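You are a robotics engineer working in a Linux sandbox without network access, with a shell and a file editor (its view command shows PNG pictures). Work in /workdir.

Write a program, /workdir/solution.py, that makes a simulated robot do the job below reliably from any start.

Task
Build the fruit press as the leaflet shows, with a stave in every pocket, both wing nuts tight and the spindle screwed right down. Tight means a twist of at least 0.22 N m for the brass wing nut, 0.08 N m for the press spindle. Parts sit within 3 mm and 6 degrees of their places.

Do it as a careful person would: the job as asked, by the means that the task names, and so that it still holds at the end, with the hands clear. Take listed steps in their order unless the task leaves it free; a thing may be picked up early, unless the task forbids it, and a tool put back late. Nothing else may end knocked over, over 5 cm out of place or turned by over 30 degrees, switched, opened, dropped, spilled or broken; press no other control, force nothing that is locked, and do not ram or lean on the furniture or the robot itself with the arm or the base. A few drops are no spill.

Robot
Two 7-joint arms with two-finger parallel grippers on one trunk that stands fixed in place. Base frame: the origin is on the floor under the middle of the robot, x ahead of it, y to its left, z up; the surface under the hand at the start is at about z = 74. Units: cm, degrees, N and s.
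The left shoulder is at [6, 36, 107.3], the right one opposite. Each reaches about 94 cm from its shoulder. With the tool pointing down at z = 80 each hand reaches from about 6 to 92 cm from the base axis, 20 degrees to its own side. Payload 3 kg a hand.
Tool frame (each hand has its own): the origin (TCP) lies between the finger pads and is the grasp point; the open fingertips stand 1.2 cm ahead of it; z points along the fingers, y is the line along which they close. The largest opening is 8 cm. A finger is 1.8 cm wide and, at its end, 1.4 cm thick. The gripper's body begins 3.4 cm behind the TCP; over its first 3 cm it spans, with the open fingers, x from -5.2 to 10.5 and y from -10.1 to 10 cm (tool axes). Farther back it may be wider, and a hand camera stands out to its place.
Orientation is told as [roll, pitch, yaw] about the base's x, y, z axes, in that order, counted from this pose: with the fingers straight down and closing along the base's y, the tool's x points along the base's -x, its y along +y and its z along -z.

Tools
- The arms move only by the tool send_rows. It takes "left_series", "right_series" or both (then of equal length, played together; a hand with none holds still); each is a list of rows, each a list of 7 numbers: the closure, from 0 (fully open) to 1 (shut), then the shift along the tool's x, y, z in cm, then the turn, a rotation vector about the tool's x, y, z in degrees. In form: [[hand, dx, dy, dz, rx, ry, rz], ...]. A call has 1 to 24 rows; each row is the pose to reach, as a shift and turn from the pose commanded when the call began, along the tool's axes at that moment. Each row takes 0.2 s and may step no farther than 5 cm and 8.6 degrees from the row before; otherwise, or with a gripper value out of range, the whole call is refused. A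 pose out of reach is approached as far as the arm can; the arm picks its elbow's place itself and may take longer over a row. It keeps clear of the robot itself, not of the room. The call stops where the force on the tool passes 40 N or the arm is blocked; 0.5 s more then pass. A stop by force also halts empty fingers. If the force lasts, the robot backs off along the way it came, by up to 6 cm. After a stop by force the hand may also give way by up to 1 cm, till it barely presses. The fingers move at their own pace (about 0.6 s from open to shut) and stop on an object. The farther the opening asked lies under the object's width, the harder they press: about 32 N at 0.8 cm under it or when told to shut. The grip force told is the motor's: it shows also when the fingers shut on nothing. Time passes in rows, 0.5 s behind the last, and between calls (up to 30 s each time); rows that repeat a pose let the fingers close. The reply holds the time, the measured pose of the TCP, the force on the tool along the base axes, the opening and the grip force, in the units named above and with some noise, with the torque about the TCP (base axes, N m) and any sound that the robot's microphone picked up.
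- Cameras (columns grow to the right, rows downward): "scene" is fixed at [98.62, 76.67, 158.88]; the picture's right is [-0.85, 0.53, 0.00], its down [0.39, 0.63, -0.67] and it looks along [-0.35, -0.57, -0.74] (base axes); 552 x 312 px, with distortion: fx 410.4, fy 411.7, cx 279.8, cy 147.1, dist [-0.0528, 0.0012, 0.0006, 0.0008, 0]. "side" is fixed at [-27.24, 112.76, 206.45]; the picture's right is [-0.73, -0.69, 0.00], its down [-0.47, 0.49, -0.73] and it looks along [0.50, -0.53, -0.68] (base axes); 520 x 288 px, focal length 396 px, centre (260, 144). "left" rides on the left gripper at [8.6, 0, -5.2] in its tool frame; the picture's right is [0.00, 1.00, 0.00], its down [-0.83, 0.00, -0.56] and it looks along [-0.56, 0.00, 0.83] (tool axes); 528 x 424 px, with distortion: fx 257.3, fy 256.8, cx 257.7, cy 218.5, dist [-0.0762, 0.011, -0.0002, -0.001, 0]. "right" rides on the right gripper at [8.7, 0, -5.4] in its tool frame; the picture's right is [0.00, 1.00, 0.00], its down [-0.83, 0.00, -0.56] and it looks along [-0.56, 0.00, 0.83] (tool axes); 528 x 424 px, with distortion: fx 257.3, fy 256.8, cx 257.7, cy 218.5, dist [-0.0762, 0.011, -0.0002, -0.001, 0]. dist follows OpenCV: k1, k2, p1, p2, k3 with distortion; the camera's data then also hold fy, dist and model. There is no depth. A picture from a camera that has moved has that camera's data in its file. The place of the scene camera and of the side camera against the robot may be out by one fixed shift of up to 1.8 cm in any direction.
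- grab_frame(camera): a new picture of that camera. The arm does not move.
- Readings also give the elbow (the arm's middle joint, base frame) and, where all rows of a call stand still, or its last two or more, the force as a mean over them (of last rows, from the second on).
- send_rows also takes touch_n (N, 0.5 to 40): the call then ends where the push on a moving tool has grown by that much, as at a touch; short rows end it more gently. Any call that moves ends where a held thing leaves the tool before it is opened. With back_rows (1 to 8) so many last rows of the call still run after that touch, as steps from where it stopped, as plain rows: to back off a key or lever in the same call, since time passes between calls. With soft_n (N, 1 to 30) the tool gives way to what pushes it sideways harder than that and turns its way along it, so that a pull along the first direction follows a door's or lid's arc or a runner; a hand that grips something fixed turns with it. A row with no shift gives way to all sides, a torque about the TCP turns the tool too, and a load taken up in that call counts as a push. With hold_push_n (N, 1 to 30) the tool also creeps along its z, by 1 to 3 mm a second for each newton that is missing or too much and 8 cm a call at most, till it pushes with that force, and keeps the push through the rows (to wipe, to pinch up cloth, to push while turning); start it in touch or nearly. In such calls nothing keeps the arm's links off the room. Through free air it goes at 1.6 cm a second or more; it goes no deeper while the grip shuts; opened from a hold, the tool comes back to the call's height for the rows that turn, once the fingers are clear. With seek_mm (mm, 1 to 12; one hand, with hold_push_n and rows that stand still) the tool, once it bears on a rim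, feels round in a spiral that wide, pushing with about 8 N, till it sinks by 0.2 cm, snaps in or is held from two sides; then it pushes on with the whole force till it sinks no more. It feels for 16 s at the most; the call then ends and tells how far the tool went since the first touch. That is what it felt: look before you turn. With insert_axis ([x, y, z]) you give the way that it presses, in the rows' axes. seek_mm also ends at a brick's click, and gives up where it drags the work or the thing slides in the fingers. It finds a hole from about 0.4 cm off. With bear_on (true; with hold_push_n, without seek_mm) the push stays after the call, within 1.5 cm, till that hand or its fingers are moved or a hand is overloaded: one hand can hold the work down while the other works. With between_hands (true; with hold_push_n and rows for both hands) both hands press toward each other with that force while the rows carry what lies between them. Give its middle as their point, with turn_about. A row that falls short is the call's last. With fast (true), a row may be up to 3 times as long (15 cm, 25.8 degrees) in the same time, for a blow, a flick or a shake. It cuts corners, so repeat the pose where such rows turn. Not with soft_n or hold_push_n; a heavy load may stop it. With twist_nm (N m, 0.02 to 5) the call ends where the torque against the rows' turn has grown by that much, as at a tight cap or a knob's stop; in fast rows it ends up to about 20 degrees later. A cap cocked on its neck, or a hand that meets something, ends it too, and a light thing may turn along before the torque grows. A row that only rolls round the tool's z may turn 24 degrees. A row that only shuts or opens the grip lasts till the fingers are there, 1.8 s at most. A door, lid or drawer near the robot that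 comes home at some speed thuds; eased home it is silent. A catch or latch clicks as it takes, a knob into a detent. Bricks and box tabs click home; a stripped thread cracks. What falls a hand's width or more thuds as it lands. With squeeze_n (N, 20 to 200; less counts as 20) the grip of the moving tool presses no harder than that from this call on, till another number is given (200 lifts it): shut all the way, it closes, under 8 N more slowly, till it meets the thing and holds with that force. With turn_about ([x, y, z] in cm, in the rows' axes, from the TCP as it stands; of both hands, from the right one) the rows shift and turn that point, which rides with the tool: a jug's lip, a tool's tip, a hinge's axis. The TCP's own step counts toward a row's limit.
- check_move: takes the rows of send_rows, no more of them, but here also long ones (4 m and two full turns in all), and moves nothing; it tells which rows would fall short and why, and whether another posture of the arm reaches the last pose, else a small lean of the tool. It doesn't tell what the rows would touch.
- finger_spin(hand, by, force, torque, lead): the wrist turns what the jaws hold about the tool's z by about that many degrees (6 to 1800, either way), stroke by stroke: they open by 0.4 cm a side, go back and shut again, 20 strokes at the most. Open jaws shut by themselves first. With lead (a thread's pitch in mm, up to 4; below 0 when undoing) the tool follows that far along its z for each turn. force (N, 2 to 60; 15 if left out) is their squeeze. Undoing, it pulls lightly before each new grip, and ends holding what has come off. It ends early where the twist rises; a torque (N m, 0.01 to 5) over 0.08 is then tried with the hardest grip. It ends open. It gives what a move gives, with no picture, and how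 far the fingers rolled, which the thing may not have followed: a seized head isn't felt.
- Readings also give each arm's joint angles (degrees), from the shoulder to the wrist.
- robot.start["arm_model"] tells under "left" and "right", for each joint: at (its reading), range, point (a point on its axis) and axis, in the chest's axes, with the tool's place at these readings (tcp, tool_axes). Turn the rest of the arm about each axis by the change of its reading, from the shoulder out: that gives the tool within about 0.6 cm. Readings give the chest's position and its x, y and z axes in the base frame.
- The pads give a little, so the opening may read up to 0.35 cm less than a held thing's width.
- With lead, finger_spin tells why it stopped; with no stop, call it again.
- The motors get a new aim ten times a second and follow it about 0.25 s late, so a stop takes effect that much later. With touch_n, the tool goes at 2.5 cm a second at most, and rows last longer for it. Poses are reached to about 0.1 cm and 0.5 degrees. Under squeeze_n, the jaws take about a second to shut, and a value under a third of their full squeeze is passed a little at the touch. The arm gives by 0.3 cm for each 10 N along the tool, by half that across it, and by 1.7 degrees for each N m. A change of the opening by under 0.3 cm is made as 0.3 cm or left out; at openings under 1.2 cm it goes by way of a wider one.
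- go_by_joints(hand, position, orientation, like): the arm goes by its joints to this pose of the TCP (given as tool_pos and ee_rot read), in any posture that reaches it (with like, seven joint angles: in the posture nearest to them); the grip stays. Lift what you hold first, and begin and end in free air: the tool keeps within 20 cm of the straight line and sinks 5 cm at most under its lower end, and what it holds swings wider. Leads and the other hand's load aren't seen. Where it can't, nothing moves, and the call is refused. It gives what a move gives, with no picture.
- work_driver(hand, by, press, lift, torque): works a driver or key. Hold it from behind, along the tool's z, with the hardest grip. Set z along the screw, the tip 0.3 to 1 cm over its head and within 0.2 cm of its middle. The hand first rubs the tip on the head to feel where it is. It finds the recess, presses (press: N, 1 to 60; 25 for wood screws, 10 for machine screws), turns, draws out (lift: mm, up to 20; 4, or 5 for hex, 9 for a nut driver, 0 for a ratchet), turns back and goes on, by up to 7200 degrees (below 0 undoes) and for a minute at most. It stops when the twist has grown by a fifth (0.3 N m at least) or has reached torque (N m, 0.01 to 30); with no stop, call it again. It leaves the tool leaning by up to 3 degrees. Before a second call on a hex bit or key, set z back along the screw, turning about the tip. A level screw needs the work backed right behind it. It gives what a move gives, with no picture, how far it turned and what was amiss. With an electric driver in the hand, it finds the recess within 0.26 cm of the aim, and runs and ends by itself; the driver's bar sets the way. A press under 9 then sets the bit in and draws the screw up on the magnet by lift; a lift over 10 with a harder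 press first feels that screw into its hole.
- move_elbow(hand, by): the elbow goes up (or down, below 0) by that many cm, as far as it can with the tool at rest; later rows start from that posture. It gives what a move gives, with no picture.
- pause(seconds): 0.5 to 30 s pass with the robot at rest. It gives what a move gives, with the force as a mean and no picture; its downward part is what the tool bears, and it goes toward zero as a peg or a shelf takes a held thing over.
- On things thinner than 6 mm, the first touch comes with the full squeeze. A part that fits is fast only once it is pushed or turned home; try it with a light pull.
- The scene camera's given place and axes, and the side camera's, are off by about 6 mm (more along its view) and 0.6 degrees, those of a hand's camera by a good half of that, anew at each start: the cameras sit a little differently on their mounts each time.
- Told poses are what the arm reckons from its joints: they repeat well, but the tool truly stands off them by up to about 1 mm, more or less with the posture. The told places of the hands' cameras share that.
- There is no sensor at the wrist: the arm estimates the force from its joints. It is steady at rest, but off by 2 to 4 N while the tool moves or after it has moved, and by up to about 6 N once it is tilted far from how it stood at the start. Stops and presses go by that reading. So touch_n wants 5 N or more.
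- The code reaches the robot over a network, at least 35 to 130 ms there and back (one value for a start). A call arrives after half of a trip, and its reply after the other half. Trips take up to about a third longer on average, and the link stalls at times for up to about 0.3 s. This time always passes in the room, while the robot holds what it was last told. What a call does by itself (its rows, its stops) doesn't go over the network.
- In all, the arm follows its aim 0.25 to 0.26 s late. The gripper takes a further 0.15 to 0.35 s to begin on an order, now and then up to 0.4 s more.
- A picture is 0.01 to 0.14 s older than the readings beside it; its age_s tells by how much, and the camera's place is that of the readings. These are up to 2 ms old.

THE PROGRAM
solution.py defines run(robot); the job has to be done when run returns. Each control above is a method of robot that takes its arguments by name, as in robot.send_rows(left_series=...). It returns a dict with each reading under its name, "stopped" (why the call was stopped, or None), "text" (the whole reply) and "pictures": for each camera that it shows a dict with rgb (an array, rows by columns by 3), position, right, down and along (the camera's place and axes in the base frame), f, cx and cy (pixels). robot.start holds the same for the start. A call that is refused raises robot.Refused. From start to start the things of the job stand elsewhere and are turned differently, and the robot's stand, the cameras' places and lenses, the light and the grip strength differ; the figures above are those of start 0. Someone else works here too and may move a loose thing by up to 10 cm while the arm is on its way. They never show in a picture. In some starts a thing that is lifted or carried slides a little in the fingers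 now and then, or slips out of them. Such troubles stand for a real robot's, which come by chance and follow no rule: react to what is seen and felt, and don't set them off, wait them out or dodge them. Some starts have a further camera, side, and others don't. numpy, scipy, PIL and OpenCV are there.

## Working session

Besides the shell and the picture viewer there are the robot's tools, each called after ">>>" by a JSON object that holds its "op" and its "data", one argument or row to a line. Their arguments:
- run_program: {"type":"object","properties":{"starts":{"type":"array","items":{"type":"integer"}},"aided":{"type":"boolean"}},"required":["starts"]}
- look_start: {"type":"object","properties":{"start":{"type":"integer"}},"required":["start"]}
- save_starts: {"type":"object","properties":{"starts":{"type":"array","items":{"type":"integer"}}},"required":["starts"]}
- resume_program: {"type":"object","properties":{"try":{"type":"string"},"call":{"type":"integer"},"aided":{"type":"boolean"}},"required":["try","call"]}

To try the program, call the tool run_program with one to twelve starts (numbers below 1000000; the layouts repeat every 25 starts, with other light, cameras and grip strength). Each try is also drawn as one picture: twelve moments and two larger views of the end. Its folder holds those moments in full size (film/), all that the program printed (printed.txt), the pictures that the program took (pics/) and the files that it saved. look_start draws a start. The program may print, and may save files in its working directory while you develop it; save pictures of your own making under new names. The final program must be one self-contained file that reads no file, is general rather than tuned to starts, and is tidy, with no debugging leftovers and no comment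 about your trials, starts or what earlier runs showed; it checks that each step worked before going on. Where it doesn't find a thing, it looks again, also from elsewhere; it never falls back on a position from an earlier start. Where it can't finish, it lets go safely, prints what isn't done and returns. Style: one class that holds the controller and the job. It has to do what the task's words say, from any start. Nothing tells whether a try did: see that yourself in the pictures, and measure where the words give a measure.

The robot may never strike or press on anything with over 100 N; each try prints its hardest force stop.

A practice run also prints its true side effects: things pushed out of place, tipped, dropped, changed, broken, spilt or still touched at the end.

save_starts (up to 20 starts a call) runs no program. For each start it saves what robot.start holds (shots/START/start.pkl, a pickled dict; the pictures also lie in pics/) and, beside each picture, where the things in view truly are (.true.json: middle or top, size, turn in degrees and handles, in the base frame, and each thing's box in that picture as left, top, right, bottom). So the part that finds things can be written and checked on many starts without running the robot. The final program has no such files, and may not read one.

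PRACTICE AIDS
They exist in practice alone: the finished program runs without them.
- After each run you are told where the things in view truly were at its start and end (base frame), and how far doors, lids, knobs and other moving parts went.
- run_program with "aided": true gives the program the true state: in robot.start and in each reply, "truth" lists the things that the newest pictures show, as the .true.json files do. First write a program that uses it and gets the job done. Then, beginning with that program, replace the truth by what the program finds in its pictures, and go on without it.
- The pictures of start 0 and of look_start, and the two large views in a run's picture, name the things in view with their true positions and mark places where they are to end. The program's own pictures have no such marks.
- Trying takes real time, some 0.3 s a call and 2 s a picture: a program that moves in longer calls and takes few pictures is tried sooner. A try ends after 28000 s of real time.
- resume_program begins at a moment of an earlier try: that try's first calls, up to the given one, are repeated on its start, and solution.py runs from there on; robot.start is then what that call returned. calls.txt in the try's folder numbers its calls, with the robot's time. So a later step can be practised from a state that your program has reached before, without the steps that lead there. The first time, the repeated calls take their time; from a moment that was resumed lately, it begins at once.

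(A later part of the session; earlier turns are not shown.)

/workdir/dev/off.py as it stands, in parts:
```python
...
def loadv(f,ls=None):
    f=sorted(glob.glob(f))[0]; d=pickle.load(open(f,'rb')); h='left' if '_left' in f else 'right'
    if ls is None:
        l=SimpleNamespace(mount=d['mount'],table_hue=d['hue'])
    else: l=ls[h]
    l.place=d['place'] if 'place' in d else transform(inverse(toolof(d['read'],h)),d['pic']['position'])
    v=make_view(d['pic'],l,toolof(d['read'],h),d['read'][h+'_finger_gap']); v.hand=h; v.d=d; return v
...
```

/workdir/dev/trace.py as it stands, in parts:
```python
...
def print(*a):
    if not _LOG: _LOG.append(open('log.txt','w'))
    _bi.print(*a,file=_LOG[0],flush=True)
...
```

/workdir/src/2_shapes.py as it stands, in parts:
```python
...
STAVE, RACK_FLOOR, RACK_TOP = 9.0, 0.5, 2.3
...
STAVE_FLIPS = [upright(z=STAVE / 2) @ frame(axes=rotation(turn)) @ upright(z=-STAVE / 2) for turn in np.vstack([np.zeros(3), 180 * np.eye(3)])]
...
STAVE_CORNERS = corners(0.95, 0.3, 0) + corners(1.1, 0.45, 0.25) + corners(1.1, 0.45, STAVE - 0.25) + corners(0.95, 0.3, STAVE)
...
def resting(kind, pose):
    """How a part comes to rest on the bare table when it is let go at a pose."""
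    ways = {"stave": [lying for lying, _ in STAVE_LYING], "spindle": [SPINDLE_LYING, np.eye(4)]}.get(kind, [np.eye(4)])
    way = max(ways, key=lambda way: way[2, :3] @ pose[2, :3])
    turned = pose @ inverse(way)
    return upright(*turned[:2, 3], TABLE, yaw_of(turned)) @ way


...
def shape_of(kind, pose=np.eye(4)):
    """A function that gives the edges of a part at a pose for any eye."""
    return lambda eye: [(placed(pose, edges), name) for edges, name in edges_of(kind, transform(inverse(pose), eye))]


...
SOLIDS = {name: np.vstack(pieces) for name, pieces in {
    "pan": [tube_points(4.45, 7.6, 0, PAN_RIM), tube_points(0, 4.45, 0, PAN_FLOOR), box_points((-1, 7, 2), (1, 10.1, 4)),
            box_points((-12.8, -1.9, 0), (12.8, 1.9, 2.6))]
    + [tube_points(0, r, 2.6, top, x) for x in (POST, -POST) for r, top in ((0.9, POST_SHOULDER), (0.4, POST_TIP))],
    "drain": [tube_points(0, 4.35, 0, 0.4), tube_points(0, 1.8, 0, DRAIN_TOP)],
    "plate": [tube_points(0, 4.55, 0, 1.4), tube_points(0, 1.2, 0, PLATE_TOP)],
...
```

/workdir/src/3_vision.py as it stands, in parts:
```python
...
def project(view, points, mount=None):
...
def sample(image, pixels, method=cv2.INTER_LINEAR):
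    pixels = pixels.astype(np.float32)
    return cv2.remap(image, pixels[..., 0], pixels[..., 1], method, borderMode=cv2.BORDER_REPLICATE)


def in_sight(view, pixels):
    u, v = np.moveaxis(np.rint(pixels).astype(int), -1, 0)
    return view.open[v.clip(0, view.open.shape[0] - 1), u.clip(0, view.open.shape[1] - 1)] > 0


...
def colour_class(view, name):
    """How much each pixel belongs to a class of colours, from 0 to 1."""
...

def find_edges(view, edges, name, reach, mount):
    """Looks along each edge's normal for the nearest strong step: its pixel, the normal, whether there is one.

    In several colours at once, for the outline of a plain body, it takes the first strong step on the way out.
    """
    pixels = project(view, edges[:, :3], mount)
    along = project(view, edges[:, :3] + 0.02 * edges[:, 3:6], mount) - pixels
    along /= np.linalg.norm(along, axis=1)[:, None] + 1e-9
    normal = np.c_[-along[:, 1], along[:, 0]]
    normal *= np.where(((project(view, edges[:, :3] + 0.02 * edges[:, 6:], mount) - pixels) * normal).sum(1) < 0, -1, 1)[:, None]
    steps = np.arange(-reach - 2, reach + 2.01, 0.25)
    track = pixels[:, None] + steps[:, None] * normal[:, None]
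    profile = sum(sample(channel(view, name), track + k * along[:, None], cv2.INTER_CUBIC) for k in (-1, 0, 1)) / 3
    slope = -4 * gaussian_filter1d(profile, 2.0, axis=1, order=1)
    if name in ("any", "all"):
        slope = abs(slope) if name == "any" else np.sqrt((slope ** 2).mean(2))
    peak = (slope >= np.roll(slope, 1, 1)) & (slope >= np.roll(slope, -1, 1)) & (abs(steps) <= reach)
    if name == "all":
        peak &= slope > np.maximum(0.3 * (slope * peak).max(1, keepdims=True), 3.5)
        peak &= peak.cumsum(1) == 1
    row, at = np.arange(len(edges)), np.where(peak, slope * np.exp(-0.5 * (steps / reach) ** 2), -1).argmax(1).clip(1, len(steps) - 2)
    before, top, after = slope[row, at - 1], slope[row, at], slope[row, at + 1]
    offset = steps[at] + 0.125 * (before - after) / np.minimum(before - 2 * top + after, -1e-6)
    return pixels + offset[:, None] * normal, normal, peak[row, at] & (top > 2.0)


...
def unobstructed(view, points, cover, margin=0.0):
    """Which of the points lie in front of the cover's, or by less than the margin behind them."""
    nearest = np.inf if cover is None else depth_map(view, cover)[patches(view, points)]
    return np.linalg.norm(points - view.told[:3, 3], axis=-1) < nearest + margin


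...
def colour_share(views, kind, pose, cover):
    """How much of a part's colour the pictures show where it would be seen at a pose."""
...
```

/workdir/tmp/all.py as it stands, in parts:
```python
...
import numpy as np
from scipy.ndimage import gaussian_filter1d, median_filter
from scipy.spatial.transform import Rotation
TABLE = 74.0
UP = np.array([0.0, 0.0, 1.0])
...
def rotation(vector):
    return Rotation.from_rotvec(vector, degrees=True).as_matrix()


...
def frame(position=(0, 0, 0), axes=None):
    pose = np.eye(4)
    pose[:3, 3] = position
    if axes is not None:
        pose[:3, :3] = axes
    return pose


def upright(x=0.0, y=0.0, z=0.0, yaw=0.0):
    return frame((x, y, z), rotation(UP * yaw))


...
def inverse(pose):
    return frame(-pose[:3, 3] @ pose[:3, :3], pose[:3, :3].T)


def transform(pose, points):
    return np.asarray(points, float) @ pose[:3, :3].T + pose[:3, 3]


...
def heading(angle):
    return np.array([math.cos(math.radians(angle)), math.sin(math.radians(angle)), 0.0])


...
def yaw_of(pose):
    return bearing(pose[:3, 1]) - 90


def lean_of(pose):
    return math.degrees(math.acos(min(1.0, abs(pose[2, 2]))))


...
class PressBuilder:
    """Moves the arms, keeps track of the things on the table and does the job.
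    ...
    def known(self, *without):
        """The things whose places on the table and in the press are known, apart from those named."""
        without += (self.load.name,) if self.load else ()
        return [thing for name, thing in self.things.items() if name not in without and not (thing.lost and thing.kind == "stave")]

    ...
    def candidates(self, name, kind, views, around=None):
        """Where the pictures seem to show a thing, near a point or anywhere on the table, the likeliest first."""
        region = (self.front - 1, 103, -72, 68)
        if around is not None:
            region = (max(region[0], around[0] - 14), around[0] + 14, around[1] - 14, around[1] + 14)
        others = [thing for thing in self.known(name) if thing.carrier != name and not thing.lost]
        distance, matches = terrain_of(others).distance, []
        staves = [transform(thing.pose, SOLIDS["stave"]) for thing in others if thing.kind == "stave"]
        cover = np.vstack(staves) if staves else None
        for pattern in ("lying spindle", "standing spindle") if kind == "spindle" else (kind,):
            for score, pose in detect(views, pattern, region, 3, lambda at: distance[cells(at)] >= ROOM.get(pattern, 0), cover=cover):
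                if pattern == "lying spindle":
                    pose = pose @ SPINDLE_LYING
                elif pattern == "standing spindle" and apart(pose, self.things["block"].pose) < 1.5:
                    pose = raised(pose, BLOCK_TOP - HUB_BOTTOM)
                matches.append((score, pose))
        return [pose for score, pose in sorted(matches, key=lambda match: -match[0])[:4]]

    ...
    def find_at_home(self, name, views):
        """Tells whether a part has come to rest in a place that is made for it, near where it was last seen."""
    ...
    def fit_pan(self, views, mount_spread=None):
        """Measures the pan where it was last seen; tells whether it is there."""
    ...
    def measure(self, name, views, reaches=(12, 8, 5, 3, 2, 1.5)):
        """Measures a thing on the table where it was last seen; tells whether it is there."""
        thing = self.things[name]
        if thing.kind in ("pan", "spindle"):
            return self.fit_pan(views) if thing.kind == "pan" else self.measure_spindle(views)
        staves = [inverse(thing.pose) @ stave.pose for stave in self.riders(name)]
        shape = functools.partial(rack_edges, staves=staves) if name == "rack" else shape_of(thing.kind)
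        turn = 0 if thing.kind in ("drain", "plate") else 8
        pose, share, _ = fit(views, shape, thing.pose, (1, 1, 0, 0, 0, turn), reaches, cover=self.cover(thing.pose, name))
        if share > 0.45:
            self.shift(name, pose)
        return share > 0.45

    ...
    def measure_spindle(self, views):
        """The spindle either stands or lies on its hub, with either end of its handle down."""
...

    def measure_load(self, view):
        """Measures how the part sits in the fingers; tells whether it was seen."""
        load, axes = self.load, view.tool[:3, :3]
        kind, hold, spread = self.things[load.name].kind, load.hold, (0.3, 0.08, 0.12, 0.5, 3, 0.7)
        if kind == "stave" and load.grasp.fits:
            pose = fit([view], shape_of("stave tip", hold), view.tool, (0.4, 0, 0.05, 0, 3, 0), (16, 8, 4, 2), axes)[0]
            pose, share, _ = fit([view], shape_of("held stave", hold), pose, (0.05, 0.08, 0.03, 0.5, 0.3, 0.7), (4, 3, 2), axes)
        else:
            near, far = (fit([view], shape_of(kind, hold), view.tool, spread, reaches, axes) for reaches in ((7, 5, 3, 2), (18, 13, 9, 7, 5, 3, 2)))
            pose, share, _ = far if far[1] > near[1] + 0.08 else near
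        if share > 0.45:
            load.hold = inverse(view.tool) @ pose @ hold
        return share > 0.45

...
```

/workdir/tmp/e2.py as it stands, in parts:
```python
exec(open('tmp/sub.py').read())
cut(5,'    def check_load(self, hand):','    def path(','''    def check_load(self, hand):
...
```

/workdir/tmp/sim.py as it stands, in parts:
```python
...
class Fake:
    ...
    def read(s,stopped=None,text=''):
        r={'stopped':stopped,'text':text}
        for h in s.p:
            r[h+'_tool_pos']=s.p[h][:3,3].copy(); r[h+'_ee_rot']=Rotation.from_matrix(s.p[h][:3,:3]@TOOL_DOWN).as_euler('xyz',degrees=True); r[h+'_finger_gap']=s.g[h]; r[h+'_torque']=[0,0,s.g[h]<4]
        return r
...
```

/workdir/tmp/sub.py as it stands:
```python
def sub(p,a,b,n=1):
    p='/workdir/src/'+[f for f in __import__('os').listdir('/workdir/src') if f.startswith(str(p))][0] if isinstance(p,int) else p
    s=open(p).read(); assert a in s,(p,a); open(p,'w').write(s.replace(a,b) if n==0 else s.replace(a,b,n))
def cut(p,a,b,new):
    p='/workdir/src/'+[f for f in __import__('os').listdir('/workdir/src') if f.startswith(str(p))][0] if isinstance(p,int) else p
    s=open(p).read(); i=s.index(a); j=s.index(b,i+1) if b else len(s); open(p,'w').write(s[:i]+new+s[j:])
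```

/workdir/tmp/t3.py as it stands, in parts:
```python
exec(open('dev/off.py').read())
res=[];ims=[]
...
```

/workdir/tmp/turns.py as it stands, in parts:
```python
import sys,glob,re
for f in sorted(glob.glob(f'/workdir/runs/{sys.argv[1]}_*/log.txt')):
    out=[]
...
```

```bash
cd /workdir; python3 - <<'EOF'
exec(open('tmp/sub.py').read())
sub(3,'def find_edges(','''def carve(views, name, region, cover, alike, cell):
    """Points in the space over the region, and how surely each holds something of a class of colours.

    Two pictures must show the colour there, other than on the things that are alike, and none may show another.
    """
    points = np.stack(np.meshgrid(np.arange(*region[:2], cell), np.arange(*region[2:], cell), TABLE + np.arange(cell / 2, 14, cell), indexing="ij"), -1)
    support = veto = 0
    for view in views:
        pixels = project(view, points)
        colour = sample(colour_class(view, name), pixels.reshape(len(pixels), -1, 2)).reshape(points.shape[:3])
        shown = in_sight(view, pixels) & unobstructed(view, points, cover, 1.0)
        support, veto = support + shown * colour * unobstructed(view, points, alike, -100), veto + shown * (1 - colour)
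    return points, np.clip(support - 1, 0, 1) * np.clip(1.2 - 1.5 * veto, 0, 1)


def detect_staves(views, region, cover, alike, count=3, cell=0.5):
    """The best matches (score, pose) of a stave that lies, leans or stands anywhere in the region; its roll is left open."""
    points, solid = carve(views, "wood", region, cover, alike, cell)
    solid = gaussian_filter(solid, 1.0, mode="constant")
    ways = np.array([rotation(UP * yaw) @ rotation((0, lean, 0)) for lean in range(0, 91, 10)
                     for yaw in np.arange(0, 360, 10 / max(heading(lean)[1], 0.03))])
    matches = []
    while len(matches) < count and solid.max() > 0.1:
        middles = np.argwhere(solid > 0.5 * solid.max())
        middles = middles[::math.ceil(len(middles) / 500)]
        steps = np.linspace(-0.45, 0.45, 9)[:, None, None] * STAVE / cell * ways[:, :, 2]
        scores = map_coordinates(solid, np.moveaxis(middles[:, None, None] + steps, -1, 0), order=1).mean(1)
        k, way = np.unravel_index(scores.argmax(), scores.shape)
        pose = frame(points[tuple(middles[k])], ways[way]) @ upright(z=-STAVE / 2)
        matches.append((float(scores[k, way]), pose))
        local = transform(inverse(pose), points)
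        solid[(np.hypot(local[..., 0], local[..., 1]) < 2) & (abs(local[..., 2] - STAVE / 2) < 6)] = 0
    return matches


def find_edges(''')
sub(1,'import gaussian_filter1d, median_filter','import gaussian_filter, gaussian_filter1d, map_coordinates, median_filter')
sub(6,'''        cover = np.vstack(staves) if staves else None
''','''        cover = np.vstack(staves) if staves else None
        if kind == "stave":
            solids = {thing.name: transform(thing.pose, SOLIDS[thing.kind]) for thing in others if thing.kind != "leaflet"}
            alike = np.vstack([points for other, points in solids.items() if self.things[other].kind in ("stave", "plate", "nut")])
            return [pose for score, pose in detect_staves(views, region, np.vstack(list(solids.values())), alike) if score > 0.1]
''')
sub(6,'''        if thing.kind in ("pan", "spindle"):
            return self.fit_pan(views) if thing.kind == "pan" else self.measure_spindle(views)
''','''        if thing.kind == "pan":
            return self.fit_pan(views)
        if thing.kind == "spindle":
            return self.measure_spindle(views)
        if thing.kind == "stave":
            return self.measure_stave(name, views)
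''')
sub(6,'    def measure_load(self','''    def measure_stave(self, name, views):
        """A stave outside the rack may lie any way: several pictures tell how, and a single one only checks it."""
        thing, middle = self.things[name], upright(z=STAVE / 2)
        shape, cover, start = shape_of("stave", inverse(middle)), self.cover(thing.pose, name), thing.pose @ middle
        if len(views) == 1:
            fits = [fit(views, shape, start, (0.3, 0.3, 0.02, 0.3, 0.3, 2), (6, 4, 3, 2), cover=cover)]
        else:
            fits = [fit(views, shape, start @ upright(yaw=roll), (1, 1, 1, 10, 10, 30), (12, 8, 5, 3, 2), (start @ upright(yaw=roll))[:3, :3], cover)
                    for roll in range(0, 180, 30)]
        pose, share, _ = max(fits, key=lambda result: result[1])
        pose = max((pose @ inverse(middle) @ flip for flip in STAVE_FLIPS), key=lambda flipped: flipped[2, 2])
        if share < 0.5 or colour_share(views, "stave", pose, cover) < 0.45:
            return False
        rest = resting("stave", pose)
        thing.pose = rest if np.abs(transform(rest, STAVE_CORNERS) - transform(pose, STAVE_CORNERS)).max() < 0.3 else pose
        return True

    def measure_load(self''')
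sub(2,'''    turned = pose @ inverse(way)
    return upright(*turned[:2, 3], TABLE, yaw_of(turned)) @ way
''','''    turned = pose @ inverse(way)
    return upright(*transform(turned, transform(way, SOLIDS[kind].mean(0)) * UP)[:2], TABLE, yaw_of(turned)) @ way
''')
EOF
cat > tmp/t11.py <<'EOF'
exec(open('dev/off.py').read())
ims=[]; _f=fit; last=[]
def fit(*a,**k): r=_f(*a,**k); last.append(r[1]); return r
for r in sorted(glob.glob('runs/035_start*')):
    for l in open(r+'/log.txt'):
        if not l.startswith('CASE stave'): continue
        _,name,row,a,z=l.split(); name=name.replace('_',' '); V=[loadv(f'{r}/v{k:03d}*') for k in range(int(a),int(z)+1)]; d=V[0].d
        b=PressBuilder.__new__(PressBuilder); b.things=d['things']; b.load=None; b.front=d['front']; th=b.things[name]; th.lost=False; around=th.pose[:3,3].copy(); p0=th.pose
        tr={t['name']:t for v in V for t in v.d['truth'] if 'stave' in t['name']}; TR=[t for v in V for t in v.d['truth'] if 'stave' in t['name'] and all(np.linalg.norm(transform(k.pose,UP*4.5)-t['centre'])>1 for k in b.known(name) if k.kind=='stave')]
        TR=list({tuple(np.round(t['centre'],0)):t for t in TR}.values())
        t0=time.time(); out=f"{r[14:]} {name} truth {len(TR)}"
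        if b.find_at_home(name,V[:2]): out+=f" HOME {th.carrier} err {min(np.linalg.norm(transform(th.pose,UP*4.5)-t['centre']) for t in TR):.2f}"; print(out); continue
        for pose in b.candidates(name,'stave',V,around):
            th.pose=pose; last.clear(); ok=b.measure(name,V); c=transform(th.pose,UP*4.5); t=min(TR,key=lambda t:np.linalg.norm(c-t['centre'])) if TR else {'centre':0,'tilt':0}
            out+=f" | {int(ok)} s{max(last):.2f} e0 {np.linalg.norm(transform(pose,UP*4.5)-t['centre']):.1f} e {np.linalg.norm(c-t['centre']):.2f} z{c[2]-74:.2f} l{lean_of(th.pose):.0f}/{t['tilt']:.0f}"
        print(out,f'{time.time()-t0:.0f}s',[np.round(np.array(t['centre'])-around,0).tolist() for t in TR] if ' 1 s' not in out else '')
EOF
python3 tmp/t11.py | cut -c1-200
```

```text
13 stave 1 truth 1 | 1 s0.94 e0 0.5 e 0.25 z0.63 l89/90 | 1 s0.95 e0 2.4 e 0.34 z0.74 l89/90 2s 
13 stave 6 truth 3 HOME rack err 0.11
13 stave 12 truth 4 HOME rack err 0.20
14 stave 1 truth 1 HOME rack err 0.01
14 stave 6 truth 2 HOME rack err 0.03
14 stave 12 truth 3 HOME rack err 0.09
15 stave 1 truth 1 | 1 s1.00 e0 0.4 e 0.16 z0.45 l90/90 | 1 s1.00 e0 2.4 e 0.16 z0.45 l90/90 1s 
15 stave 6 truth 3 | 1 s0.96 e0 0.4 e 0.13 z4.49 l0/0 | 0 s0.28 e0 6.5 e 6.48 z4.25 l0/90 | 0 s0.45 e0 1.7 e 1.75 z4.75 l0/0 2s 
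15 stave 12 truth 5 | 1 s0.97 e0 0.3 e 0.08 z1.10 l90/90 | 1 s1.00 e0 0.3 e 0.05 z1.10 l90/90 | 1 s0.90 e0 2.5 e 1.82 z0.45 l90/90 2s 
16 stave 1 truth 1 HOME rack err 0.06
16 stave 6 truth 2 | 1 s0.99 e0 0.3 e 0.07 z4.48 l0/0 | 1 s0.75 e0 1.4 e 0.10 z4.98 l3/0 2s 
16 stave 12 truth 3 HOME rack err 0.07
17 stave 1 truth 1 | 1 s0.98 e0 0.4 e 0.22 z0.61 l90/90 | 1 s0.99 e0 2.4 e 0.20 z0.59 l89/90 2s 
17 stave 6 truth 2 | 1 s0.99 e0 0.4 e 0.17 z0.55 l89/90 | 1 s0.99 e0 0.6 e 0.17 z0.56 l90/90 | 1 s0.99 e0 2.4 e 0.27 z0.66 l90/90 2s 
17 stave 12 truth 3 | 1 s0.97 e0 0.4 e 0.14 z0.52 l89/90 | 1 s0.99 e0 0.6 e 0.18 z0.56 l89/90 | 1 s0.95 e0 0.7 e 0.17 z0.55 l90/90 2s 
18 stave 1 truth 1 | 1 s0.98 e0 0.5 e 0.24 z0.63 l90/90 | 1 s0.98 e0 2.5 e 0.24 z0.63 l90/90 2s 
19 stave 1 truth 1 | 1 s0.80 e0 1.6 e 1.69 z1.10 l90/90 1s 
19 stave 6 truth 2 | 1 s0.98 e0 0.5 e 0.06 z0.45 l90/90 | 1 s0.88 e0 0.4 e 0.34 z0.73 l90/90 | 1 s0.98 e0 2.4 e 0.06 z0.45 l90/90 2s 
19 stave 12 truth 3 | 1 s0.96 e0 0.4 e 0.07 z0.45 l90/90 | 1 s0.98 e0 0.1 e 0.04 z6.71 l1/1 | 1 s0.91 e0 0.5 e 0.35 z0.74 l89/90 2s 
21 stave 1 truth 1 HOME rack err 0.02
```

```bash
cd /workdir && ls src dev tmp | head -100 && wc -l src/*.py && cat mk.sh
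```

```text
dev:
cam.py
e1.py
e2.py
lib0.py
lib1.py
lib2.py
off.py
trace.py
tw.py
vis.py
x1.py
x2.py
x3.py
x4.py
x5.py
x6.py

src:
1_geometry.py
2_shapes.py
3_vision.py
4_room.py
5_arms.py
6_eyes.py
7_handling.py
8_job.py
9_main.py

tmp:
a.png
a1.py
a2.py
a3.py
a4.py
a5.py
a6.py
a7.py
all.py
b.png
b1.py
b2.py
b3.py
b4.py
b5.py
c.png
c1.py
c2.py
c3.py
c4.py
d1.py
d11.py
d17.py
d2.py
d3.py
det1.pkl
det10.pkl
det11.pkl
det12.pkl
det13.pkl
det14.pkl
det15.pkl
det16.pkl
det17.pkl
det18.pkl
det19.pkl
det2.pkl
det20.pkl
det21.pkl
det22.pkl
det23.pkl
det24.pkl
det3.pkl
det4.pkl
det5.pkl
det6.pkl
det7.pkl
det8.pkl
det9.pkl
dim.py
e.py
e1.py
e2.py
e3.py
e4.py
e5.py
e6.py
e7.py
e8.py
fa.py
g1.py
g2.py
g3.py
g4.py
g5.py
m0.png
m1.py
m18.png
m2.py
m3.py
   94 src/1_geometry.py
  271 src/2_shapes.py
  282 src/3_vision.py
  141 src/4_room.py
  138 src/5_arms.py
  271 src/6_eyes.py
  154 src/7_handling.py
  279 src/8_job.py
   31 src/9_main.py
 1661 total
#!/bin/bash
# mk.sh [experiment]: builds solution.py; with an experiment file adds tracing
cd /workdir; if [ -z "$1" ]; then cat src/[0-9]*.py > solution.py; else cat src/[0-9]*.py dev/trace.py "$@" > solution.py; fi; python3 -m py_compile solution.py && wc -l solution.py
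```

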